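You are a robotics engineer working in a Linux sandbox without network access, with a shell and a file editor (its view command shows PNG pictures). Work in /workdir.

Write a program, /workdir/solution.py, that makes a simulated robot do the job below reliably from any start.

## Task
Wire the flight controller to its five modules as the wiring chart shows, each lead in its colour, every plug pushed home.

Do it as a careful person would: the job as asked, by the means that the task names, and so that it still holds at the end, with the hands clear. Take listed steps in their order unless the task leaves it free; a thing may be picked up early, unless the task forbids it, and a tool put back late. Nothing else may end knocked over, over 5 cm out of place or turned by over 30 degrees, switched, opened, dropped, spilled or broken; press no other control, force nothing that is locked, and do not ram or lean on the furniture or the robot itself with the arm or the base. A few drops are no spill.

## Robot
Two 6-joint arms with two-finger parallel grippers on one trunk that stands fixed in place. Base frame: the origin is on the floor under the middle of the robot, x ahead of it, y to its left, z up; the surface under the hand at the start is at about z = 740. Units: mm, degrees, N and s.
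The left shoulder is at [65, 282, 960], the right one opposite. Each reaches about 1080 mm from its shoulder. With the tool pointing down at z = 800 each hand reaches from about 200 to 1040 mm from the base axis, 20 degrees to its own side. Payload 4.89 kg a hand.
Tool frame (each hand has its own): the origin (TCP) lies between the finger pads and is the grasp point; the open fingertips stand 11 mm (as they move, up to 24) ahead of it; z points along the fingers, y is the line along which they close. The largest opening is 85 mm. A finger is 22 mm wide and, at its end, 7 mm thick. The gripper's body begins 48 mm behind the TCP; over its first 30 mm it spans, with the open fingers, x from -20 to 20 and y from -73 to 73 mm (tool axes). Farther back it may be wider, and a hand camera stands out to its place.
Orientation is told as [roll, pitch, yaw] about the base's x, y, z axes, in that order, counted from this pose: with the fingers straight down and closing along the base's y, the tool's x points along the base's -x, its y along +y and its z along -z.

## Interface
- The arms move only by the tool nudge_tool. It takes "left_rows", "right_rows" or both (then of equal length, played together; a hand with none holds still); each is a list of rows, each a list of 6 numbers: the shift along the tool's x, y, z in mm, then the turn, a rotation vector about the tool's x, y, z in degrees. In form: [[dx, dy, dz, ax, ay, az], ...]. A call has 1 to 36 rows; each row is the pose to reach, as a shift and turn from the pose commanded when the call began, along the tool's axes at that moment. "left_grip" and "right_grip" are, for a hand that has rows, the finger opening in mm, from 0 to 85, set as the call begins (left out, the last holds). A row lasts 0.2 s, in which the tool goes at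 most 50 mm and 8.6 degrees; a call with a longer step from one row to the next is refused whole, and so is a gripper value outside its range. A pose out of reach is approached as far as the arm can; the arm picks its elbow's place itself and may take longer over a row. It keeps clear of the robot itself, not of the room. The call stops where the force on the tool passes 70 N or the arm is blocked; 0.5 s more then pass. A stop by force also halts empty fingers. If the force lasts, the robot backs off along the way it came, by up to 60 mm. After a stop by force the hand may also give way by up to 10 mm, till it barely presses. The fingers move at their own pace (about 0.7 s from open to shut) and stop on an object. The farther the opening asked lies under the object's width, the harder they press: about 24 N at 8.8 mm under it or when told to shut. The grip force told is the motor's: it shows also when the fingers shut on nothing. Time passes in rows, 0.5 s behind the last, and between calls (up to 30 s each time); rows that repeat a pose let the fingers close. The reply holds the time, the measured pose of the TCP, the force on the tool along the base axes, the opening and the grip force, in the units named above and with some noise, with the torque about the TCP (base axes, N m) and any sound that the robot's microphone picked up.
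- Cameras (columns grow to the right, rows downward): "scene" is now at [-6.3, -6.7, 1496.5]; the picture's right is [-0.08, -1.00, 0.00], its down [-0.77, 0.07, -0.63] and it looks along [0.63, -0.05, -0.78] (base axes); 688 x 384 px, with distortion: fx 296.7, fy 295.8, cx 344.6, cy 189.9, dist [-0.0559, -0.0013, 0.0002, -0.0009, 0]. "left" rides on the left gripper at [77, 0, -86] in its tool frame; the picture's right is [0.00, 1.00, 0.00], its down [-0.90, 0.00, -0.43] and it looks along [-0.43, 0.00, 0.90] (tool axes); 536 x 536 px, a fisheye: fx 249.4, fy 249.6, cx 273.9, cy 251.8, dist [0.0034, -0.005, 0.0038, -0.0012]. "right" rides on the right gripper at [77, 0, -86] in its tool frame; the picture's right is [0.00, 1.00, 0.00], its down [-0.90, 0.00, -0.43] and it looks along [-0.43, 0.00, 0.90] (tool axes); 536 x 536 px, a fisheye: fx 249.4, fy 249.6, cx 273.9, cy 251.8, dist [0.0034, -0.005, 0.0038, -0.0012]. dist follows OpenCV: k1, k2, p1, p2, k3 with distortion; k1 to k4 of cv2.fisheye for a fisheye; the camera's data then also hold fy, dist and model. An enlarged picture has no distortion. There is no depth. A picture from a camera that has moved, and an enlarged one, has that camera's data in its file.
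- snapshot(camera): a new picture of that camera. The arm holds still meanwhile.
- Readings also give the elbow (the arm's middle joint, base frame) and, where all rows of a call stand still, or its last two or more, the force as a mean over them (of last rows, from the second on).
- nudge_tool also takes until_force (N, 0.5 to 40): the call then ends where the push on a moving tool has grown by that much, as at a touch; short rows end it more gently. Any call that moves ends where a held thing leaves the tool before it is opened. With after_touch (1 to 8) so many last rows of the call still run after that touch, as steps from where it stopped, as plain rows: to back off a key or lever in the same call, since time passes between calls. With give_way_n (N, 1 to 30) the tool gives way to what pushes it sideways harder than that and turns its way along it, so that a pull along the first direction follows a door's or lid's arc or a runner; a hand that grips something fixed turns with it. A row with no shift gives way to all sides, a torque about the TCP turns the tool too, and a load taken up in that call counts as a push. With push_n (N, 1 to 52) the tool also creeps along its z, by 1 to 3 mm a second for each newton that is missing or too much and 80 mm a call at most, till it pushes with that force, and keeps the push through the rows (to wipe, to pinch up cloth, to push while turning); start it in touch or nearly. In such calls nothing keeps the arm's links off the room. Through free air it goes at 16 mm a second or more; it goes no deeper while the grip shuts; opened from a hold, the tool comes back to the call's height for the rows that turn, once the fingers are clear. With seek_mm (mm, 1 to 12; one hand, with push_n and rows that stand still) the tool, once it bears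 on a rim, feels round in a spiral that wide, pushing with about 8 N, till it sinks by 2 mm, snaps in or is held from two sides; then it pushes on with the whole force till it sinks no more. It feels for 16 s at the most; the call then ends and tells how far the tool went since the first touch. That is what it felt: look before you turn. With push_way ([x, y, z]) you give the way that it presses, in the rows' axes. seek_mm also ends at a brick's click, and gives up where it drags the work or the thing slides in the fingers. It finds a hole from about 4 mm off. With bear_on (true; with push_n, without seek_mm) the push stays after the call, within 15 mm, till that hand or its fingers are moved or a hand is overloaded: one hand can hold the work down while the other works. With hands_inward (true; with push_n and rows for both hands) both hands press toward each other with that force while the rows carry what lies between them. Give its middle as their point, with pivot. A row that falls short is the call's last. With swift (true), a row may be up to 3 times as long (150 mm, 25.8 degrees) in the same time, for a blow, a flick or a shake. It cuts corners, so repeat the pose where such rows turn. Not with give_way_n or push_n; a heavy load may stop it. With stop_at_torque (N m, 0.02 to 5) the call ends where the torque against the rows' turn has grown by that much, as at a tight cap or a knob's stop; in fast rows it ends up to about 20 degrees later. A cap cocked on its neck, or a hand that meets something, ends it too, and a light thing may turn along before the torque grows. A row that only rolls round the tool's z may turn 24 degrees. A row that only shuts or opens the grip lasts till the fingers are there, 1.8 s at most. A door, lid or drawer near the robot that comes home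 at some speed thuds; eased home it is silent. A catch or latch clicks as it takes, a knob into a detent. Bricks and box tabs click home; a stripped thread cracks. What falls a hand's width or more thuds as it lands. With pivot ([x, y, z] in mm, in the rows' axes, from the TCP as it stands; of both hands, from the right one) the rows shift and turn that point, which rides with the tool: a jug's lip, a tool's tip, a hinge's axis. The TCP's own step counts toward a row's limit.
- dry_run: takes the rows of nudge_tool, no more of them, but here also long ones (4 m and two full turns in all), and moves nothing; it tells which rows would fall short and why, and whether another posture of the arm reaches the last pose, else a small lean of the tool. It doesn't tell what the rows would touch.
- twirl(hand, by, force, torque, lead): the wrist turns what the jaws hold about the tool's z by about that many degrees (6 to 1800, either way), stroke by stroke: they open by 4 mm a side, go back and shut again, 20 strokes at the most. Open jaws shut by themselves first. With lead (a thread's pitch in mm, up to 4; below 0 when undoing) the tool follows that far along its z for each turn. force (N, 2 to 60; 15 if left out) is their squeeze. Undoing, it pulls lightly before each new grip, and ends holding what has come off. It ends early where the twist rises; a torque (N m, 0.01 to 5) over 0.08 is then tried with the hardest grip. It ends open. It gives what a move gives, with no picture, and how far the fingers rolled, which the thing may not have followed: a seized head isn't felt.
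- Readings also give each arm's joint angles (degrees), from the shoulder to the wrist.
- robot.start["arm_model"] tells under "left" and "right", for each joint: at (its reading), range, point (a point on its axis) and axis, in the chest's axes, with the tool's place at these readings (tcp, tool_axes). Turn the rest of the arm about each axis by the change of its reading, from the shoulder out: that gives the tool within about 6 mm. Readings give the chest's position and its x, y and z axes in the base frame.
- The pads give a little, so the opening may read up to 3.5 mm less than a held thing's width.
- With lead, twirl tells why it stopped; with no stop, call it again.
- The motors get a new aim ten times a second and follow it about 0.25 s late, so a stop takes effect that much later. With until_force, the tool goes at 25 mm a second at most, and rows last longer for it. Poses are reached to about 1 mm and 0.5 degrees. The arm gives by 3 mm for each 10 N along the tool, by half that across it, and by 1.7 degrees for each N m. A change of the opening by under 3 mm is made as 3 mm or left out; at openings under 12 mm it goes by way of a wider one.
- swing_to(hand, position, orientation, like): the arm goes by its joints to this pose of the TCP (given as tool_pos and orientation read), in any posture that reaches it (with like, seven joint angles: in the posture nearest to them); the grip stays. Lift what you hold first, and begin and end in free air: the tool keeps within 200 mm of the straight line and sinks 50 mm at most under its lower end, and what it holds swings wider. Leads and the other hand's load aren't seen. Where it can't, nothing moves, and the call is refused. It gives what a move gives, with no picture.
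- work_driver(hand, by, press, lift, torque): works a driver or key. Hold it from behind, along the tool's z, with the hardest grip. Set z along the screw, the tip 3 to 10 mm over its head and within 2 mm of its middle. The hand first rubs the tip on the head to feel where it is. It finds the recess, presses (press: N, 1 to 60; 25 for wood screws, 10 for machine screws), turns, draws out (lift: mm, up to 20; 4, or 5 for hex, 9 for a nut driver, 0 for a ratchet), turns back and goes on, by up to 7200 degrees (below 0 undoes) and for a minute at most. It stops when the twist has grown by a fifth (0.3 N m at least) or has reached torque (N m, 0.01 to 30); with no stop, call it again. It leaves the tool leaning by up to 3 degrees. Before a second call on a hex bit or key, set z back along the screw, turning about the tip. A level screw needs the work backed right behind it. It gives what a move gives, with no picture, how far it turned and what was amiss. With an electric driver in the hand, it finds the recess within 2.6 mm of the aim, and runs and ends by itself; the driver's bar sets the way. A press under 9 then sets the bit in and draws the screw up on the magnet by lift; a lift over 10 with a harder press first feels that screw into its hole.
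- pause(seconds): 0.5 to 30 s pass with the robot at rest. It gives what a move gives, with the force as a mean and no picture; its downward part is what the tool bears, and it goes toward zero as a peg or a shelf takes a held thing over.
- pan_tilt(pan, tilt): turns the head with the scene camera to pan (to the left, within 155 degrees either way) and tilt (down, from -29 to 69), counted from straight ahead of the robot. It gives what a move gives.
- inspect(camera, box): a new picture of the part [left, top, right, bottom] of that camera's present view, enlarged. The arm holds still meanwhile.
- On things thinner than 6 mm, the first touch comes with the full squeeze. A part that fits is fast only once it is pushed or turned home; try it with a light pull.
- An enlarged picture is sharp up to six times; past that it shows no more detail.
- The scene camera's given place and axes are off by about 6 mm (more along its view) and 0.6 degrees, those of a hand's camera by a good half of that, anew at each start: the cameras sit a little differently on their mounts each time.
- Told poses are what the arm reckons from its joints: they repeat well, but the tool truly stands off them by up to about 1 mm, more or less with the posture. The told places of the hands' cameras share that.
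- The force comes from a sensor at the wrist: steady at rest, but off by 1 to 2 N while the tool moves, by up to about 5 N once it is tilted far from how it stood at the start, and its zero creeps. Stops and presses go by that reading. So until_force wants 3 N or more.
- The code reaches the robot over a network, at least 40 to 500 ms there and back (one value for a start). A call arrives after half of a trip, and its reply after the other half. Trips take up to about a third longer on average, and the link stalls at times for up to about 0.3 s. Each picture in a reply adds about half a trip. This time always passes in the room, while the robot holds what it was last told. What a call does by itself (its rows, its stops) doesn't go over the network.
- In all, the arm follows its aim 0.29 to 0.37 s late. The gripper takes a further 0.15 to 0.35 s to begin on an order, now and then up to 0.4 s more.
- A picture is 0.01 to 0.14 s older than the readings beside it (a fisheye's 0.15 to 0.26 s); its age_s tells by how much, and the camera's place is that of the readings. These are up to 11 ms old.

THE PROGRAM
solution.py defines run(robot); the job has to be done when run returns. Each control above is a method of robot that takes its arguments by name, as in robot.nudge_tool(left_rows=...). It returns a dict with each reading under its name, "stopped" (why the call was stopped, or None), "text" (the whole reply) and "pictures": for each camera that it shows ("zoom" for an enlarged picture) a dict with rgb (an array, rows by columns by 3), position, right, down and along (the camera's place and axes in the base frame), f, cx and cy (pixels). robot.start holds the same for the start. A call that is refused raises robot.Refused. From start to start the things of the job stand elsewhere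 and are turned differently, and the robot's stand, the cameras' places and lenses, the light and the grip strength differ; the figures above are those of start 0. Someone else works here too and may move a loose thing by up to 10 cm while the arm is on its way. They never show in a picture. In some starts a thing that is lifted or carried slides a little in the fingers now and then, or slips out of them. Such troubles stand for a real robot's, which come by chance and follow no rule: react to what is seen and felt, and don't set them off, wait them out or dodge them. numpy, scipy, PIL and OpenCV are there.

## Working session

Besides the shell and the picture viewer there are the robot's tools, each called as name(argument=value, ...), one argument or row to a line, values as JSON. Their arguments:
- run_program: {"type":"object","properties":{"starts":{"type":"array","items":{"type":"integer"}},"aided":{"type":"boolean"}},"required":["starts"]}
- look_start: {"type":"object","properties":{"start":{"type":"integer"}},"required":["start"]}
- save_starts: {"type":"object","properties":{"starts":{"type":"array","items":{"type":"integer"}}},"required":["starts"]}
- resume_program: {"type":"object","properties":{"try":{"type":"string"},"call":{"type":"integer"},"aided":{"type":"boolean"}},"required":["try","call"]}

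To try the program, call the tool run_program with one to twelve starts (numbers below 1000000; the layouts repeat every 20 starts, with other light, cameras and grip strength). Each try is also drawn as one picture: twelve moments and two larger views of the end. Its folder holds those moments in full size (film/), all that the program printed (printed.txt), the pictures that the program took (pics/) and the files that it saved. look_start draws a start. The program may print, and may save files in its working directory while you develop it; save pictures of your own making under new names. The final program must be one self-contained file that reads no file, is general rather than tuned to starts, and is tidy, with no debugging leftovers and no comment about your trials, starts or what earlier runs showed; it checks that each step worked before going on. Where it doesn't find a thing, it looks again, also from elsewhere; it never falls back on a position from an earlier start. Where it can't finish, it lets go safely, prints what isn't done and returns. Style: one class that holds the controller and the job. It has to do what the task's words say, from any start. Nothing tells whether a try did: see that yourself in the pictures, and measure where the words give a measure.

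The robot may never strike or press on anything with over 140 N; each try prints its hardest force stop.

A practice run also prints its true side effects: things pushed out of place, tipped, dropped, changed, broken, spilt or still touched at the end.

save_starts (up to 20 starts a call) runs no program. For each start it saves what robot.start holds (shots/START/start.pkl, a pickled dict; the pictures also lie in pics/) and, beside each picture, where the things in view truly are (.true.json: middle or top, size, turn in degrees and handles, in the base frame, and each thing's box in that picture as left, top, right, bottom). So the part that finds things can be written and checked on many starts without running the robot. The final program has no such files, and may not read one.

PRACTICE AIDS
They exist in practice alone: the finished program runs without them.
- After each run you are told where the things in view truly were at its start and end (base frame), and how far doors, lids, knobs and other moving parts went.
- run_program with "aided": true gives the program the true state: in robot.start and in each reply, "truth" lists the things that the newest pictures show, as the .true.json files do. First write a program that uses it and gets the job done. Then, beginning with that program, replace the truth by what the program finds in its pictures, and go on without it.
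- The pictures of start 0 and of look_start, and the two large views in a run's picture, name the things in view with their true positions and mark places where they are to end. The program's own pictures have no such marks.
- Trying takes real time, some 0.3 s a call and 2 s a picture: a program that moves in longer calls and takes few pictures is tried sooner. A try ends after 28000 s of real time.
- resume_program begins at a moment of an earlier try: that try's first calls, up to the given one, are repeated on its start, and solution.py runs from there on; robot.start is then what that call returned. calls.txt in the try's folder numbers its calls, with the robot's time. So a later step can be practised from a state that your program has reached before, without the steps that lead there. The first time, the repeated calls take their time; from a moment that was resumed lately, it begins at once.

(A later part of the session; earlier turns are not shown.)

```bash
cd /workdir && cat src/m_ctl.py src/n_setup.py
```

```text
# ---------------------------------------------------------------- the controller and the job

class Wiring:
    """Drives the robot through the job.  A step that goes wrong raises RuntimeError, and run() takes it up."""

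    def __init__(self, robot):
        self.robot = robot
        self.reading = robot.start
        chest = np.array(robot.start["chest position"])
        self.arms = {hand: arm_geometry(robot.start["arm_model"][hand], chest, SIDE[hand]) for hand in SIDE}
        self.wide = dict(robot.start["pictures"])
        self.start_pose = {hand: self.pose(hand) for hand in SIDE}
        self.aim = dict(self.start_pose)  # the poses last asked for
        self.error = {camera: np.zeros(6) for camera in self.wide}
        self.origin, self.yaw = BOARD_GUESS, 0.0
        self.chart = None       # its lower edge
        self.wanted = {}        # colour: its port and its module, in the order of work
        self.seated = {}        # socket: the colour of the plug in it
        self.doubted = set()    # sockets whose plugs may have been pulled out again
        self.checked = False    # whether all plugs were seen to be home since the last one went in
        self.lead = None        # the colour in work
        self.held = {}          # hand: its plug, in the tool's frame
        self.spoiled = set()    # hands whose grip is of no more use
        self.loose_end = None   # about where the plug is that no hand holds
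        self.tried = []         # places where a hand went to take something
        self.awkward = []       # sockets and yaws at which a plug did not go home
        self.setbacks = dict.fromkeys([None, *COLOURS], 0)

    # ------------------------------------------------------------ moving

    def pose(self, hand):
        """The tool's pose, with the yaw counted the way the wrist is wound."""
        pose = np.r_[self.reading[hand + "_tool_pos"], self.reading[hand + "_orientation"]]
        return wound(pose, self.reading[hand + "_joint angles"], SIDE[hand])

    def force(self, hand):
        return np.array(self.reading[hand + "_wrist_force"])

    def gap(self, hand):
        return self.reading[hand + "_finger_gap"]

    def heard(self, sound):
        return any(line.startswith("heard") and sound in line for line in self.reading["text"].splitlines())

    def nudge(self, paths, grip=None, guard=None):
        """Plays a row for each pose; raises if a plug has left the fingers meanwhile."""
        orders = {"until_force": guard} if guard else {}
        for hand, poses in paths.items():
            orders[hand + "_rows"] = rows_to(self.aim[hand], poses).tolist()
            if grip is not None:
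                orders[hand + "_grip"] = grip
        self.reading = self.robot.nudge_tool(**orders)
        for hand, poses in paths.items():
            self.aim[hand] = self.pose(hand) if self.reading["stopped"] else poses[-1]
        if self.heard("pop"):
            self.doubted = self.doubted | set(self.seated)
        lost = [hand for hand in self.held if self.gap(hand) < 0.8 * PLUG_WIDTH]
        for hand in lost:
            self.part_with(hand)
        if lost:
            raise RuntimeError("a plug slipped out of the fingers")
        if self.reading["stopped"] and not guard:
            raise RuntimeError("a move was stopped: " + self.reading["stopped"])

    def route(self, hand, poses):
        """A path, as a function of its share, that ends in the last pose and is bent towards the others.

        Where it would leave the arm's reach or come near something, it is bowed out of the way.
        """
        points = [self.aim[hand]] + [self.wound(hand, pose) for pose in np.atleast_2d(poses)]
        inward = heading(azimuth(self.arms[hand].base - points[-1][:3]))

        def bowed(shift):
            return lambda shares: bezier(points, shares) + np.outer(np.sin(np.pi * shares), np.r_[shift, 0, 0, 0])

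        enough = min(0.0, self.room(hand, points[0]), self.room(hand, points[-1])) - 3
        paths = [bowed(near * inward + high * UP)
                 for near, high in ((0, 0), (0, 60), (80, 0), (80, 80), (160, 30), (240, 30), (-80, 0), (0, -60))]
        return next((path for path in paths
                     if all(self.room(hand, pose) > enough for pose in path(np.linspace(0, 1, 24)))), paths[0])

    def glide(self, goals, speed=240.0, grip=None):
        """Takes hands along their routes, with a gentle start and stop."""
        paths, count, fine = {}, 2.0, np.linspace(0, 1, 50)
        for hand, poses in goals.items():
            pose, aim = self.pose(hand), self.aim[hand]
            self.aim[hand] = np.where(np.abs(pose - aim) > 0.7, pose, aim)
            paths[hand] = self.route(hand, poses)
            steps = np.diff(paths[hand](eased(fine)), axis=0) * len(fine)
            count = max(count, np.linalg.norm(steps[:, :3], axis=1).max() / (0.2 * speed),
                        np.linalg.norm(steps[:, 3:], axis=1).max() / 7.5)
        shares = np.r_[eased(np.linspace(0, 1, int(count) + 2)[1:]), 1]
        for part in np.array_split(shares, -(-len(shares) // 36)):
            self.nudge({hand: path(part) for hand, path in paths.items()}, grip)
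            if any(np.linalg.norm((self.pose(hand) - self.aim[hand])[:3]) > 15 for hand in paths):
                raise RuntimeError("a move fell short")

    def creep(self, hand, shift, speed, guard=None):
        """Shifts a hand's aim at an even pace; with a guard, only till the push has grown by so many newtons."""
        count = int(np.clip(np.ceil(np.linalg.norm(shift) / (0.2 * speed)), 1, 35))
        shares = np.r_[np.arange(1, count + 1), count] / count
        self.nudge({hand: bezier([self.aim[hand], shifted(self.aim[hand], shift)], shares)}, guard=guard)
        return not self.reading["stopped"]

    def set_fingers(self, hand, opening):
        if hand in self.held:
            self.part_with(hand)
        self.nudge({hand: np.tile(self.aim[hand], (3, 1))}, opening)

    def wound(self, hand, pose):
        return wound(pose, posture(self.arms[hand], pose[:3], axes_of(pose)).joints, SIDE[hand])

    def park(self):
        """Takes the empty hands back, up and out to their own sides."""
        goals = {}
        for hand, side in SIDE.items():
            pose, parking = self.pose(hand), np.array([450.0, 450.0 * side, 1060.0, 0.0, 0.0, 0.0])
            if hand not in self.held and np.linalg.norm(pose - parking) > 20:
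                if self.gap(hand) < 20:
                    self.set_fingers(hand, 24)
                back = drawn_back(pose, np.clip(1060 - pose[2], 0, 120))
                goals[hand] = [raised(back, np.clip(1060 - back[2], 0, 100)), parking]
        if goals:
            self.glide(goals)

    # ------------------------------------------------------------ places

    @property
    def table(self):
        return self.origin[2] - SOCKET_HEIGHT

    def from_board(self, points):
        return self.origin + np.asarray(points, float) @ turn_z(self.yaw).T

    def on_board(self, points):
        return (points - self.origin) @ turn_z(self.yaw)

    def home(self, socket):
        """A plug as it stands when it is home in this socket."""
        return upright(self.from_board(SOCKETS[socket]) - PIN_LENGTH * UP)

    def plug_boxes(self, height, but=None):
        sockets = SOCKETS[[socket for socket in self.seated if socket != but]]
        return sockets.reshape(-1, 1, 3) + [[-7, -7, 0], [7, 7, height]]

    def clearance(self, points, but=None):
        """How far points are from the chart, the board and the plugs in all sockets but one."""
        clear = box_clearance(self.on_board(points), np.vstack([BOARD_BOXES, self.plug_boxes(55, but)]))
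        if self.chart is None:
            return clear
        on_chart = (points - self.chart.mean(0)) @ turn_z(azimuth(self.chart[0] - self.chart[1]) - 90)
        return np.minimum(clear, box_clearance(on_chart, CHART_BOXES))

    def room(self, hand, pose, but=None):
        """How far hand and arm keep from the table and what stands on it; far below 0 for a pose out of reach."""
        arm = posture(self.arms[hand], pose[:3], axes_of(pose))
        if arm.spare < 3:
            return -100.0
        points = np.vstack([pose[:3] + HAND_SPHERES[:, :3] @ axes_of(pose).T, arm.points])
        radii = np.r_[HAND_SPHERES[:, 3], np.full(len(arm.points), ARM_RADIUS)]
        return float((np.minimum(self.clearance(points, but), points[:, 2] - self.table) - radii).min())

    def room_from_cords(self, pose, but):
        """How far the hand keeps from the cords that rise from the plugs in all sockets but one."""
        points = self.on_board(pose[:3] + HAND_SPHERES[:, :3] @ axes_of(pose).T)
        return float((box_clearance(points, self.plug_boxes(95, but)) - HAND_SPHERES[:, 3]).min())

    # ------------------------------------------------------------ looking

    def look(self, camera, points):
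        """An enlarged picture that takes in these points, as far as the camera sees them."""
        view = make_view(self.wide[camera], self.error[camera])
        if camera in SIDE:
            then, now = self.start_pose[camera], self.pose(camera)
            turn = axes_of(now) @ axes_of(then).T
            view.position, view.axes = now[:3] + turn @ (view.position - then[:3]), turn @ view.axes
        size = np.array(view.rgb.shape[1::-1])
        pixels = np.clip(project(view, np.reshape(points, (-1, 3))), 0, size)
        half = np.maximum(np.ptp(pixels, axis=0), size / 6) / 2
        middle = np.clip((pixels.min(0) + pixels.max(0)) / 2, half, size - half)
        reply = self.robot.inspect(camera=camera, box=[int(v) for v in np.r_[middle - half, middle + half]])
        return make_view(reply["pictures"]["zoom"], self.error[camera])

    def show(self, hand, target, pitch, yaw, distance):
        """Takes a hand's camera to where it has a place on the board in clear view, if there is room for that."""
        spot = np.array([77.0, 0.0, -86.0]) + distance * unit([-0.15, 0, 1])
        pose = pose_with(spot, self.from_board(target), [0.0, pitch, self.yaw + yaw])
        if self.room(hand, pose) < 30:
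            return False
        self.glide({hand: pose}, grip=60)
        return True

    def locate(self, camera, guess, kind, colour=None):
        """Measures a plug near its expected place, looking a second time more widely; None if it is not there."""
        shifts, turns = map(np.array, leeway(kind, axes_of(self.pose(camera)) if camera in SIDE else np.eye(3)))
        for scale in (1.0, 1.8):
            half = 14 + 2.2 * scale * np.linalg.norm(shifts, axis=0)
            view = self.look(camera, corners(guess.tip + 23 * guess.axis, half + 8 * np.abs(guess.axis)))
            plug = fit_plug(view, colour or self.lead, guess, scale * shifts, scale * turns)
            if plug.colour > 0.3 and plug.outline > 0.14:
                return plug
        return None

    # ------------------------------------------------------------ the plug in a hand

    def held_plug(self, hand):
        pose, grip = self.pose(hand), self.held[hand]
        return SimpleNamespace(tip=pose[:3] + axes_of(pose) @ grip.tip, axis=axes_of(pose) @ grip.axis)

    def hold(self, hand, plug):
        pose = self.pose(hand)
        self.held[hand] = SimpleNamespace(tip=(plug.tip - pose[:3]) @ axes_of(pose), axis=plug.axis @ axes_of(pose))

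    def part_with(self, hand):
        self.loose_end = self.held_plug(hand).tip
        self.spoiled.discard(hand)
        del self.held[hand]

    def close_on(self, hand, plug):
        """Shuts the fingers and checks that they hold the plug."""
        self.set_fingers(hand, 0)
        if abs(self.gap(hand) - PLUG_WIDTH) > 1.8:
            raise RuntimeError("the fingers did not close on the plug")
        self.hold(hand, plug)

    def measure_grip(self, hand):
        """Sees how the plug sits in the fingers now; tells whether it showed."""
        plug = self.locate(hand, self.held_plug(hand), "held")
        if plug:
            self.hold(hand, plug)
        return plug is not None

    def give_up_grip(self, hand, why):
        self.spoiled.add(hand)
        raise RuntimeError(why)

    # ------------------------------------------------------------ getting to know the place

    def set_up(self):
        """Finds the board, measures it and the cameras' mounts, and reads the chart."""
        self.park()
        sighting = self.find_the_board()
        self.calibrate([sighting])
        view = make_view(sighting.view.picture, self.error["scene"])
        chart = self.find_the_chart(board_lettering(view, self.from_board(SOCKETS), self.yaw))
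        self.chart = chart.edge
        # The middle modules come first, so that a hand from the side never reaches over a plug.
        self.wanted = dict(sorted(chart.wanted.items(), key=lambda lead: abs(SOCKETS[lead[1][1], 1] - 1)))

    def find_the_board(self):
        """Finds the board with the head's camera, turning the head if need be."""
        for head in (None, (0, 50), (25, 50), (-25, 50), (0, 35)):
            if head:
                self.reading = self.robot.pan_tilt(pan=head[0], tilt=head[1])
                self.wide["scene"] = self.robot.snapshot(camera="scene")["pictures"]["scene"]
            view = self.look("scene", corners(BOARD_GUESS, [300, 420, 0]))
            self.origin, self.yaw, _ = find_board(view, BOARD_GUESS, np.arange(-45.0, 46.0), 300, 350, 1.5)
            sighting = self.sight_board("scene")
            if sighting:
                return sighting
        raise RuntimeError("the board is not to be seen")

    def sight_board(self, camera):
        """Takes a picture of the board and measures the sockets in it; None if too few of them show."""
        view = self.look(camera, self.from_board(corners(np.array([30.0, 0.0, 0.0]), [65, 175, 0])))
        origin, yaw, match = find_board(view, self.origin, self.yaw + np.arange(-2.0, 2.1), 15, 15, 1.0)
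        if match < 0.55:
            return None
        rims = {i: socket_rim(view, origin + turn_z(yaw) @ socket) for i, socket in enumerate(SOCKETS)}
        sockets = [i for i in rims if rims[i] is not None]
        if len(sockets) < 6:
            return None
        return SimpleNamespace(camera=camera, view=view, sockets=sockets,
                               pixels=project(view, [rims[i] for i in sockets]))

    def calibrate(self, sightings):
        """Shows the board to both hands from three sides, and fits its place and the cameras' mounts to that."""
        for hand, side in SIDE.items():
            for pitch, yaw in ((40, 95), (-25, 0), (-35, -80)):
                if self.show(hand, [40, 30 * side, 0], pitch, yaw * side, 270):
                    sightings.append(self.sight_board(hand) or self.sight_board(hand))
            self.park()
        sightings = [sighting for sighting in sightings if sighting]
        if any(sum(sighting.camera == hand for sighting in sightings) < 2 for hand in SIDE):
            raise RuntimeError("a hand's camera does not see the board")
        self.origin, self.yaw, self.error = adjust(sightings, self.origin, self.yaw)

    def find_the_chart(self, names):
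        """Reads the chart that leans behind the board, with the head's camera or else with a hand's."""
        face = plan_grid(np.zeros(3), 0, 240, 400, 1.0) @ Rotation.from_euler("y", 57, degrees=True).as_matrix()
        for camera, y in (("scene", 0), ("scene", 150), ("scene", -150), ("left", 50), ("right", -50)):
            middle = np.array([330.0, y, 90.0])
            if camera in SIDE and not self.show(camera, middle, -50, 0, 520):
                continue
            plane = self.from_board(middle + face)
            chart = read_chart(self.look(camera, plane[::40, ::40]), plane, names)
            self.park()
            if chart:
                return chart
        raise RuntimeError("the chart cannot be read")
```

```bash
cd /workdir && cat src/o_find.py src/p_job.py
```

```text
    # ------------------------------------------------------------ finding a lead

    def in_sight(self, view, places):
        """Which places on the table lie neither under nor behind the board or the chart."""
        ways = (view.position - places) / (view.position - places)[:, 2:]
        heights = np.r_[0:60:6, 60:270:30][:, None]
        return self.clearance(places[:, None] + heights * ways[:, None]).min(1) > 1

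    def survey(self, colours, camera, x, y, half_x, half_y):
        """Looks over a part of the table; gives, by colour, the plugs that lie there and stretches of cord."""
        plugs, cords = {colour: [] for colour in colours}, {colour: [] for colour in colours}
        middle = [x, y, 7 - SOCKET_HEIGHT]
        if camera in SIDE and not self.show(camera, middle, -10, 0, 430):
            return plugs, cords
        grid = plan_grid(self.from_board(middle), self.yaw, half_x, half_y, 1.5)
        view = self.look(camera, grid[::20, ::20])
        self.park()
        image, seen = rectify(view, grid)
        bright = image.max(-1)
        on_table = seen & (cv2.blur(bare_table(image, seen).astype(np.float32), (31, 31)) > 0.45)
        by_dark = cv2.erode(bright, np.ones((21, 21))) < 0.6 * cv2.blur(bright, (5, 5))
        likely = on_table & by_dark & (np.indices(seen.shape).sum(0) % 2 == 0)
        for colour in colours:
            painted = (colour_map(image, colour) * seen).astype(np.float32)
            if colour == "white":
                painted *= image.mean(-1) > 1.12 * cv2.medianBlur(image.mean(-1).astype(np.uint8), 51)
            places = grid[likely & (cv2.blur(painted, (5, 5)) > 0.55)]
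            places = places[self.in_sight(view, places)]
            plugs[colour] = pair = best_pair(spot_plugs(view, colour, places) if len(places) else [])
            for plug in pair:
                plug.covered = len(pair) == 2 and not unbroken(painted, grid, pair)
                plug.clutter = clutter(view, plug.tip + 29 * plug.axis, plug.axis, PLUG_WIDTH)
            for cord in cord_stretches(painted * on_table, grid):
                cord.middle = on_level(view, project(view, cord.middle), self.table + 2)
                if self.in_sight(view, cord.middle[None])[0]:
                    cord.clutter = clutter(view, cord.middle, cord.way, 4.0)
                    cords[colour].append(cord)
        return plugs, cords

    def times_tried(self, place):
        return sum(np.linalg.norm(place - other) < 12 for other in self.tried)

    def can_grasp(self, hand, pose):
        return min(self.clearance(finger_tips(pose)).min() - 1, self.room(hand, pose),
                   self.room(hand, raised(pose, 150))) > 0

    def table_grasp(self, hand, plug, style):
        """The pose in which a hand takes a lying plug in one of the ways of TABLE_GRASPS."""
        pitch, edge, along = style
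        place = np.r_[(plug.tip + along * plug.axis)[:2], self.table + 1.0]
        return pose_with(np.array([edge, 0.0, FINGER_LENGTH]), place, [0.0, pitch, azimuth(plug.axis)])

    def plug_grasps(self, colour, pair):
        """The ways to take a lead by a plug, each with its cost: early in the order, on top and lying free is best."""
        for plug, hand, style in itertools.product(pair, SIDE, TABLE_GRASPS):
            pose, tries = self.table_grasp(hand, plug, style), self.times_tried(plug.tip)
            if tries < 2 and self.can_grasp(hand, pose):
                cost = (20 * list(self.wanted).index(colour) + 30 * max(plug.covered, min(5 * plug.clutter, 1))
                        + 10 * plug.clutter + 8 * tries + 12 * TABLE_GRASPS.index(style)
                        + np.linalg.norm((pose[:3] - self.arms[hand].base)[:2]) / 100)
                yield SimpleNamespace(colour=colour, hand=hand, plug=plug, style=style, cost=cost,
                                      far_end=pair[0].tip if plug is pair[-1] else pair[-1].tip)

    def cord_grasps(self, colour, cords):
        """The ways to take a lead by its cord, each with its cost: far from the board and lying free is best."""
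        for cord, hand, turn in itertools.product(cords, SIDE, (0, 180)):
            yaw = (azimuth(cord.way) + turn + 180) % 360 - 180
            pose = np.r_[cord.middle[:2], self.table + FINGER_LENGTH + 0.5, 0.0, 0.0, yaw]
            if not self.times_tried(cord.middle) and self.can_grasp(hand, pose):
                cost = (100 * cord.clutter - min(self.clearance(cord.middle), 60) / 5 + abs(yaw) / 90
                        + np.linalg.norm((pose[:3] - self.arms[hand].base)[:2]) / 100)
                yield SimpleNamespace(colour=colour, hand=hand, cord=cord, pose=pose, cost=cost)

    def fetch_lead(self, colours):
        """Takes up the next lead by a plug; if no plug lies well, it first draws a lead out by its cord."""
        plugs, cords = {colour: [] for colour in colours}, {colour: [] for colour in colours}
        for looks in SURVEYS:
            for look in looks:
                new_plugs, new_cords = self.survey(colours, *look)
                for colour in colours:
                    plugs[colour] = best_pair(plugs[colour] + new_plugs[colour])
                    cords[colour] += new_cords[colour]
            grasps = [grasp for colour in colours for grasp in self.plug_grasps(colour, plugs[colour])]
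            if grasps:
                return self.pick_up(min(grasps, key=lambda grasp: grasp.cost))
        grasps = [grasp for colour in colours for grasp in self.cord_grasps(colour, cords[colour])]
        if grasps:
            return self.draw_out(min(grasps, key=lambda grasp: grasp.cost))
        self.lead = colours[0]
        self.setbacks[self.lead] += 3
        raise RuntimeError("it lies nowhere that a hand can take it")

    # ------------------------------------------------------------ taking a lead

    def descend(self, hand, pose):
        """Lowers the open fingers to the table, feeling for anything under them."""
        self.glide({hand: raised(pose, 18)}, speed=120)
        self.creep(hand, (pose - self.pose(hand))[:3], 20, guard=8)
        if self.pose(hand)[2] > pose[2] + 2.5:
            raise RuntimeError("the fingers came down on something")

    def pick_up(self, grasp):
        """Takes a plug off the table."""
        hand, self.lead = grasp.hand, grasp.colour
        self.tried.append(grasp.plug.tip)
        pose = self.table_grasp(hand, grasp.plug, grasp.style)
        self.glide({hand: [raised(pose, 220), raised(pose, 70)]}, grip=26)
        plug = self.locate(hand, grasp.plug, "lying")
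        if plug is None:
            raise RuntimeError("the plug no longer lies where it was seen")
        pose = self.table_grasp(hand, plug, grasp.style)
        if not self.can_grasp(hand, pose):
            raise RuntimeError("there is no room for the fingers")
        self.descend(hand, pose)
        self.close_on(hand, plug)
        self.loose_end = grasp.far_end
        self.glide({hand: raised(pose, 60)}, speed=100)
        self.measure_grip(hand)

    def draw_out(self, grasp):
        """Takes a lead by its cord and lays it out before the board, where its plugs lie free."""
        hand, self.lead = grasp.hand, grasp.colour
        self.tried.append(grasp.cord.middle)
        self.setbacks[self.lead] += 1
        self.glide({hand: [raised(grasp.pose, 220), raised(grasp.pose, 70)]}, grip=28)
        self.descend(hand, grasp.pose)
        self.set_fingers(hand, 0)
        if self.gap(hand) < 1:
            raise RuntimeError("the fingers did not close on the cord")
        self.glide({hand: raised(grasp.pose, 150)}, speed=80)
        angles = [0.0, 0.0, 90.0 * SIDE[hand]]
        self.glide({hand: [np.r_[place + 450 * UP, angles] for place in self.way_round(grasp.cord.middle)]}, speed=150)
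        aside = self.front() + 150 * SIDE[hand] * heading(self.yaw + 90)
        self.glide({hand: [np.r_[self.front() + 150 * UP, angles], np.r_[aside + 35 * UP, angles]]}, speed=120)
        self.set_fingers(hand, 30)

    def front(self):
        """Where a lead changes hands: on the table before the board."""
        return self.from_board([-160.0, 0.0, -SOCKET_HEIGHT])

    def way_round(self, place):
        """Points on the table that lead from a place round the board to the front."""
        x, y, _ = self.on_board(place)
        wide = np.sign(y) * max(abs(y), 270) if x > -90 else y
        return [*self.from_board([[x, y, -SOCKET_HEIGHT], [x, wide, -SOCKET_HEIGHT], [-160, wide, -SOCKET_HEIGHT]]),
                self.front()]

    def hanging(self, hand, foot):
        """The pose in which the lead hangs from this hand with its free tip at foot."""
        yaw = 110.0 * SIDE[hand]
        return carrying(self.held[hand], foot + HANG_DROP * UP - HANG_REACH * heading(yaw), yaw, 90.0)

    def carry_to_front(self, hand):
        """Lifts the lead right above its loose end, so that it hardly swings, and takes it to the front."""
        start, beside, bend, front = self.way_round(self.loose_end)
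        x, y, _ = self.on_board(start)
        on_board = -70 < x < 160 and abs(y) < 180
        height = (200 if on_board else 50) * UP
        feet = [start + (bend - start) * share for share in np.linspace(0, 1, 21)]
        foot = next((foot for foot in feet if self.room(hand, self.hanging(hand, foot + height)) > 0), front)
        self.glide({hand: [raised(self.pose(hand), 100), self.hanging(hand, foot - 25 * UP)]}, speed=200)
        self.glide({hand: self.hanging(hand, foot + height)}, speed=50)
        places = [front] if on_board else self.way_round(foot)[1:]
        self.glide({hand: [self.hanging(hand, place + height) for place in places]}, speed=150)
        self.loose_end = front

    def hanging_grasp(self, hand, plug):
        yaw = -80.0 * SIDE[hand]
        lean = np.clip(np.degrees(np.arctan2(plug.axis @ heading(yaw), plug.axis[2])), -10, 10)
        return pose_with(PAD_POINT, plug.tip + 30 * plug.axis, [0.0, UPRIGHT_PITCH + lean, yaw])

    def still_lead(self, holder, plug):
        """Touches the hanging plug on the table till it no longer swings; gives it, or None if it does not show."""
        hand, still = OTHER[holder], None
        plug = self.locate(hand, plug, "swinging") or plug
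        for _ in range(4):
            self.glide({holder: raised(self.pose(holder), self.table - 7 - plug.tip[2])}, speed=50)
            self.creep(holder, 14 * UP, 4)
            self.glide({holder: raised(self.pose(holder), 25)}, speed=30)
            guess = upright(np.r_[plug.tip[:2], self.table + 32])
            first = self.locate(hand, guess, "swinging")
            still = first and self.locate(hand, first, "hanging")
            if still and np.linalg.norm(still.tip - first.tip) < 3:
                break
            plug = first or guess
        return still

    def take_free_end(self, holder):
        """Hangs the lead before the board, where the other hand takes its lower plug."""
        hand, plug = OTHER[holder], upright(self.front() + 40 * UP)
        self.carry_to_front(holder)
        self.measure_grip(holder)
        self.glide({holder: self.hanging(holder, plug.tip), hand: drawn_back(self.hanging_grasp(hand, plug), 140)})
        self.set_fingers(hand, 70)
        plug = self.still_lead(holder, plug)
        if plug is None:
            self.give_up_grip(holder, "its other plug does not hang free")
        self.glide({hand: drawn_back(self.hanging_grasp(hand, plug), 45)}, speed=150, grip=50)
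        plug = self.locate(hand, plug, "hanging")
        if plug is None:
            raise RuntimeError("the hanging plug has moved")
        self.glide({hand: self.hanging_grasp(hand, plug)}, speed=80)
        self.close_on(hand, plug)
        self.measure_grip(hand)

    def lay_down(self, hand):
        """Puts this hand's plug on the table before the board; a hand that holds the other end comes along."""
        fixed = self.ends_seated(self.lead)
        goals = {}
        for holder in self.held:
            x, y = (-110, SOCKETS[fixed[0], 1]) if fixed else (-160, 100 * SIDE[holder])
            pose = np.r_[self.from_board([x, y, 55 - SOCKET_HEIGHT]), 0.0, -20.0, -80.0 * SIDE[holder]]
            goals[holder] = [raised(self.pose(holder), 120), raised(pose, 170), pose]
        self.glide(goals, speed=160)
        self.set_fingers(hand, 40)

    # ------------------------------------------------------------ plugging in

    def room_at(self, hand, grip, socket, yaw):
        """The room that a hand has when it pushes its plug home; far below 0 if the fingertips would get there first."""
        pose = carrying(grip, self.home(socket).tip, yaw)
        if finger_tips(pose)[:, 2].min() < self.origin[2] + 1:
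            return -100.0
        return min(self.room(hand, pose, socket), self.room(hand, raised(pose, 190))) + 4

    def way_in(self, hand, grip, socket):
        """The best yaw for a hand at a socket, and its merit: ports from the front, modules from the hand's side."""
        port = socket < len(PORTS)
        ways = []
        for turn in np.arange(-60.0, 61.0, 10.0):
            yaw = self.yaw + turn - (0 if port else 60 * SIDE[hand])
            room = self.room_at(hand, grip, socket, yaw)
            cords = self.room_from_cords(carrying(grip, self.home(socket).tip, yaw), socket)
            merit = (min(room, 9) + min(cords, 15) / 4 - abs(turn) / 10
                     + (0 if port else 2 * np.sign(SOCKETS[socket, 1] * SIDE[hand]))
                     - sum(6 for other, tried in self.awkward if other == socket and abs(tried - yaw) < 25))
            ways.append(SimpleNamespace(hand=hand, socket=socket, yaw=yaw, fits=room > 0,
                                        merit=merit if room > 0 else -99))
        return max(ways, key=lambda way: way.merit)

    def plug_in_next(self):
        """Shares the lead's open sockets out between the hands and plugs in the lower plug."""
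        hands = sorted(self.held, key=lambda hand: self.pose(hand)[2])
        sockets = [socket for socket in self.wanted[self.lead] if socket not in self.seated]
        plans = [[self.way_in(hand, self.held[hand], socket) for hand, socket in zip(hands, order)]
                 for order in itertools.permutations(sockets)]
        plan = max(plans, key=lambda ways: sum(way.merit for way in ways))
        for way in plan:
            if not way.fits:
                self.give_up_grip(way.hand, "a plug sits too askew in the fingers")
        self.plug_in(plan[0].hand, plan[0].socket, plan[0].yaw)

    def bring(self, hand, tips, yaw, speed):
        """Takes the held plug, upright, along these places; the other hand keeps the cord slack above it."""
        goals = {hand: [carrying(self.held[hand], tip, yaw) for tip in tips]}
        other = OTHER[hand]
        if other in self.held:
            above = [tip + [0, 30 * SIDE[other], np.interp(tip[2] - self.origin[2], [0, 150], [270, 200])]
                     for tip in tips]
            goals[other] = [carrying(self.held[other], tip, 110.0 * SIDE[other], 90.0) for tip in above]
        self.glide(goals, speed=speed)

    def plug_in(self, hand, socket, yaw):
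        """Brings the held plug over a socket, aims it by the camera, pushes it home and lets go."""
        hole, tip = self.from_board(SOCKETS[socket]), self.held_plug(hand).tip
        entry = hole + 150 * UP - 40 * heading(yaw)
        lift = [np.r_[tip[:2], entry[2] + 60]] if tip[2] < entry[2] else []
        self.bring(hand, lift + [entry + 30 * UP, entry], yaw, 220)
        self.bring(hand, [hole + 14 * UP - 30 * heading(yaw), hole + 14 * UP], yaw, 110)
        for along, across in ((0, 0), (0, 0), (3, 0), (-3, 0), (0, 2.5), (0, -2.5)):
            if not self.measure_grip(hand):
                self.give_up_grip(hand, "the plug does not show in the fingers")
            if self.room_at(hand, self.held[hand], socket, yaw) <= 0:
                raise RuntimeError("the plug has turned in the fingers")
            aim = hole + along * heading(yaw) + across * heading(yaw + 90)
            self.glide({hand: carrying(self.held[hand], aim + 4 * UP, yaw)}, speed=40)
            if self.push_home(hand):
                self.seated[socket], self.checked = self.lead, False
                return self.let_go(hand, socket)
            self.glide({hand: carrying(self.held[hand], hole + 14 * UP, yaw)}, speed=40)
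        self.awkward.append((socket, yaw))
        raise RuntimeError("the plug does not go in")

    def push_home(self, hand):
        """Feels whether the pin enters the hole, and then pushes step by step till the plug snaps in."""
        free = self.force(hand)[2]
        self.creep(hand, -9 * UP, 15)
        snapped = self.heard("snap")
        for _ in range(6):
            height, push = self.pose(hand)[2], self.force(hand)[2] - free
            if snapped or push > 21:
                break
            self.creep(hand, -3 * UP, 15)
            snapped = self.heard("snap")
            if height - self.pose(hand)[2] < 0.5 and push > 8:
                break
        self.creep(hand, max(self.force(hand)[2] - free - 4, 0) / 2.4 * UP, 15)
        return snapped

    def stands_high(self, plug, socket):
        return plug.tip[2] > self.home(socket).tip[2] + HOME_WITHIN

    def let_go(self, hand, socket):
        """Opens the fingers a little, draws the hand out the way it came and sees whether the plug is home."""
        pose = self.pose(hand)
        self.set_fingers(hand, 22)
        self.creep(hand, -50 * axes_of(pose)[:, 2], 25, guard=5)
        plug = self.locate(hand, self.home(socket), "seated")
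        if plug and self.stands_high(plug, socket):
            self.awkward.append((socket, pose[5]))
            self.pull_out(hand, socket, pose)
            raise RuntimeError("the plug did not go right home")
        self.creep(hand, 100 * UP - 25 * heading(pose[5]), 25, guard=5)

    def unplug(self, socket):
        """Takes a plug out of its socket again."""
        self.lead = self.seated[socket]
        way = max((self.way_in(hand, UPRIGHT_GRIP, socket) for hand in SIDE), key=lambda way: way.merit)
        pose = carrying(UPRIGHT_GRIP, self.home(socket).tip, way.yaw)
        near = drawn_back(pose, 50)
        above = shifted(near, 100 * UP - 25 * heading(way.yaw))
        self.glide({way.hand: [raised(above, 120), above]}, grip=24)
        self.glide({way.hand: near}, speed=80)
        self.awkward.append((socket, way.yaw))
        self.pull_out(way.hand, socket, pose)
        self.awkward.pop()

    def pull_out(self, hand, socket, pose):
        """Goes straight in to a pose at a seated plug, takes the plug and draws it out."""
        if not self.creep(hand, (pose - self.pose(hand))[:3], 25, guard=8):
            raise RuntimeError("something is in the way of the fingers")
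        self.set_fingers(hand, 0)
        if self.gap(hand) > PLUG_WIDTH + 2.5:
            raise RuntimeError("the fingers have more than the plug between them")
        del self.seated[socket]
        doubted = self.doubted = self.doubted - {socket}
        if self.gap(hand) < 0.8 * PLUG_WIDTH:
            self.loose_end = self.home(socket).tip
            raise RuntimeError("a plug has left its socket")
        self.hold(hand, self.home(socket))
        self.creep(hand, 30 * UP, 15)
        self.doubted = doubted
        self.measure_grip(hand)
```

```bash
cd /workdir && cat src/q_run.py src/w_main.py src/x_dev.py src/y_dev.py src/z_exp.py mkstate.py tr.py hov.py dev.py
```

```text
    # ------------------------------------------------------------ the job

    def ends_seated(self, colour):
        return [socket for socket in self.wanted[colour] if socket in self.seated]

    def check_plugs(self):
        """Sees whether each plug is still home, and takes out the first that is not."""
        plugs = {socket: self.locate("scene", self.home(socket), "seated", colour)
                 for socket, colour in self.seated.items() if self.setbacks[colour] < PATIENCE}
        for socket in [socket for socket in plugs if plugs[socket] is None or plugs[socket].colour < 0.6]:
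            hand = "left" if SOCKETS[socket, 1] > 0 else "right"
            for yaw in (0, -60 * SIDE[hand]):
                if self.show(hand, SOCKETS[socket], -20, yaw, 300):
                    plugs[socket] = self.locate(hand, self.home(socket), "seated", self.seated[socket]) or plugs[socket]
                    if plugs[socket] and plugs[socket].colour >= 0.6:
                        break
            self.park()
        for socket, plug in plugs.items():
            if self.stands_high(plug, socket) if plug else socket in self.doubted:
                self.setbacks[self.seated[socket]] += 3
                return self.unplug(socket)
        self.doubted, self.checked = set(), True

    def step(self):
        """Does the next thing that the state of the job calls for; False when there is none."""
        self.park()
        to_do = [colour for colour in self.wanted
                 if len(self.ends_seated(colour)) < 2 and self.setbacks[colour] < PATIENCE]
        begun = [socket for colour in to_do for socket in self.ends_seated(colour)]
        if self.held and (self.spoiled or self.lead not in to_do):
            self.lay_down(next(iter(self.spoiled or self.held)))
        elif len(self.held) == 1 and not self.ends_seated(self.lead):
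            self.take_free_end(*self.held)
        elif self.held:
            self.plug_in_next()
        elif begun:
            self.unplug(begun[0])
        elif self.doubted or not (to_do or self.checked):
            self.check_plugs()
        elif to_do:
            self.fetch_lead([self.lead] if self.lead in to_do and self.setbacks[self.lead] < 4 else to_do)
        else:
            return False
        return True

    def run(self):
        busy = True
        while busy and self.setbacks[None] < 3 and max(self.setbacks.values()) < PATIENCE + 6:
            try:
                if not self.wanted:
                    self.set_up()
                busy = self.step()
            except (RuntimeError, self.robot.Refused) as trouble:
                print(f"{self.lead or 'no'} lead in work: {trouble}")
                self.setbacks[self.lead] += 1
                if self.setbacks[self.lead] % 4 == 0:
                    self.spoiled = set(self.held)
        self.finish()

    def finish(self):
        """Leaves the hands empty and clear, and tells what is done."""
        try:
            for hand in list(self.held):
                self.set_fingers(hand, 30)
            self.park()
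        except (RuntimeError, self.robot.Refused) as trouble:
            print("The hands are not clear:", trouble)
        undone = [colour for colour in COLOURS if list(self.seated.values()).count(colour) < 2]
        print("Not wired: " + ", ".join(undone) if undone else "All five leads are plugged in.")


def run(robot):
    Wiring(robot).run()

import pickle, time
np.set_printoptions(precision=1, suppress=True, linewidth=200)
LOG = open('log.txt', 'w')
def log(*a): print(*a, file=LOG, flush=True)
class Spy:
    def __init__(s, robot): s.r = robot; s.start = robot.start; s.Refused = robot.Refused; s.truth = []; s.t = 0; s.n = 0
    def __getattr__(s, name):
        def call(**k):
            r = getattr(s.r, name)(**k); s.n += 1
            if r.get('truth') is not None and r.get('pictures'): s.truth = r['truth']
            if name == 'nudge_tool':
                import inspect as I
                who = '<'.join(f.function for f in I.stack()[3:5])
                s.t = r['t']
                extra = [l for l in r['text'].split('\n') if l and not l.startswith(('t:', 'left_', 'right_', 'chest', 'head pan', 'left joints', 'right joints'))]
                for h in SIDE:
                    if h + '_rows' in k:
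                        log('%6.1f' % r['t'], who, h[0], len(k[h + '_rows']), np.array(r[h + '_tool_pos']), np.array(r[h + '_orientation']), 'F', np.array(r[h + '_wrist_force']), 'gap', r[h + '_finger_gap'], [e[:60] for e in extra] or '')
            return r
        return call
def record(view, **k):
    p = dict(view.picture); p['rgb'] = cv2.imencode('.png', p['rgb'])[1]
    with open('rec.pkl', 'ab') as f: pickle.dump(dict(picture=p, **k), f)

class Dev(Wiring):
    def look(self, camera, points):
        self.view = super().look(camera, points); return self.view
    def rec(self, **k):
        record(self.view, origin=self.origin, yaw=self.yaw, t=self.robot.t, **k)
    def locate(self, camera, guess, kind, colour=None):
        p = super().locate(camera, guess, kind, colour)
        self.rec(camera=camera, error=self.error[camera], guess=guess, kind=kind, colour=colour or self.lead, fit=p, pose=self.pose(camera) if camera in SIDE else None)
        log('   look', kind, camera, colour or self.lead, p and ('col %.2f out %.2f' % (p.colour, p.outline), 'off', p.tip - guess.tip, 'turn %.1f' % np.degrees(np.arccos(min(1, p.axis @ guess.axis)))))
        return p
    def survey(self, colours, camera, *a):
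        P, C = super().survey(colours, camera, *a)
        self.rec(camera=camera, error=self.error[camera], kind='survey', plugs=P, args=a)
        log('   survey', camera, a[:2], [(c, self.on_board(p.tip)[:2].round(), round(azimuth(p.axis)), 'c' * p.covered, round(p.clutter, 2)) for c in P for p in P[c]])
        return P, C
    def step(self):
        log('STEP', self.robot.n, self.lead, list(self.held), sorted(self.seated))
        d = {k: v for k, v in self.__dict__.items() if k not in ('robot', 'view')}
        d['wide'] = {c: dict(p, rgb=p['rgb'].shape) for c, p in d['wide'].items()}; d['reading'] = {k: v for k, v in d['reading'].items() if k not in ('pictures', 'truth')}
        with open('states.pkl', 'ab') as f: pickle.dump((self.robot.n, d), f)
        try: return super().step()
        except (RuntimeError, self.robot.Refused) as e:
            log('!!!', repr(e))
            try:
                self.look('scene', self.from_board(corners(np.array([0, 0, 150]), [250, 400, 190])))
                self.rec(camera='scene', error=self.error['scene'], kind='trouble', what=str(e))
            finally: raise
    def finish(self):
        super().finish()
        self.look('scene', self.from_board(corners(np.array([30, 0, 50]), [120, 250, 90])))
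        self.rec(kind='final', camera='scene', error=self.error['scene']); print(round(self.robot.t))
STATE = None; CLASS = Dev
def run(robot):
    if STATE is None: return CLASS(Spy(robot)).run()
    import base64, zlib
    w = CLASS.__new__(CLASS); w.robot = Spy(robot); w.robot.n, d = pickle.loads(zlib.decompress(base64.b64decode(STATE))); w.__dict__.update(d)
    for p in w.wide.values(): p['rgb'] = np.zeros(p['rgb'], np.uint8)
    w.run()
class Exp(Dev):
    def set_up(self):
        super().set_up()
        x = self.origin[0]
        order = ['red', 'blue', 'white', 'yellow', 'green'] if x < 620 else ['blue', 'red', 'white', 'yellow', 'green'] if x < 670 else ['white', 'blue', 'red', 'yellow', 'green']
        self.wanted = {c: self.wanted[c] for c in order}; print(order[0])
CLASS = Exp
# python3 mkstate.py 016_start41 123  -> src/z_state.py ; then ./build.sh src/x_dev.py src/y_dev.py src/z_state.py
import sys,pickle,base64,zlib
f=open('runs/'+sys.argv[1]+'/states.pkl','rb')
while True:
    n,d=pickle.load(f)
    if n==int(sys.argv[2]): break
open('src/z_state.py','w').write('STATE = %r\n'%base64.b64encode(zlib.compress(pickle.dumps((n,d)))).decode())
exec(open('dev.py').read())
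R=[r for p in sys.argv[1].split(',') for r in recs(p,sys.argv[2].split(','))]
if len(sys.argv)>3: R=eval('R['+sys.argv[3]+']') if ':' in sys.argv[3] else [R[int(i)] for i in sys.argv[3].split(',')]
sheet([V(r).rgb for r in R],cols=2 if R[0]['camera']=='scene' else 3,labels=[r['id']+' t%d '%r['t']+r.get('what',r['kind'])[:40] for r in R],scale=float(sys.argv[4]) if len(sys.argv)>4 else 1)
exec(open('dev.py').read())
ims=[];L=[]
for d in sys.argv[1].split(','):
    R=recs(d,['held']); row={}
    for r in R:
        dist=np.linalg.norm(r['guess'].tip-r['origin']-SOCKETS-[0,0,14],axis=1)
        if dist.min()<20: row.setdefault(dist.argmin(),r)
    for k in (eval(sys.argv[2]) if len(sys.argv)>2 else range(10)):
        ims.append(cv2.resize(V(row[k]).rgb,(150,150),interpolation=cv2.INTER_AREA) if k in row else np.zeros((150,150,3),np.uint8)); L.append(d[-3:]+' %d'%k)
sheet(ims,cols=10,labels=L)
import glob,pickle,json,sys,time
exec(compile(''.join(open(f).read() for f in sorted(glob.glob('src/[a-w]_*.py'))),'all.py','exec'))
from sheet import sheet
def load(r): return pickle.load(open(glob.glob('runs/'+r)[0]+'/out.pkl','rb'))
np.set_printoptions(precision=2,suppress=True,linewidth=160)
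def recs(pattern,kinds=None):
    out=[]
    for d in sorted(glob.glob('runs/'+pattern)):
        try: f=open(d+'/rec.pkl','rb')
        except FileNotFoundError: continue
        i=0
        while True:
            try: r=pickle.load(f)
            except EOFError: break
            r['id']=d.split('/')[1].replace('start','')+':%d'%i; i+=1
            if kinds is None or r['kind'] in kinds: out.append(r)
    return out
def V(r):
    p=dict(r['picture']); p['rgb']=cv2.imdecode(p['rgb'],1); return make_view(p,r['error'])
```

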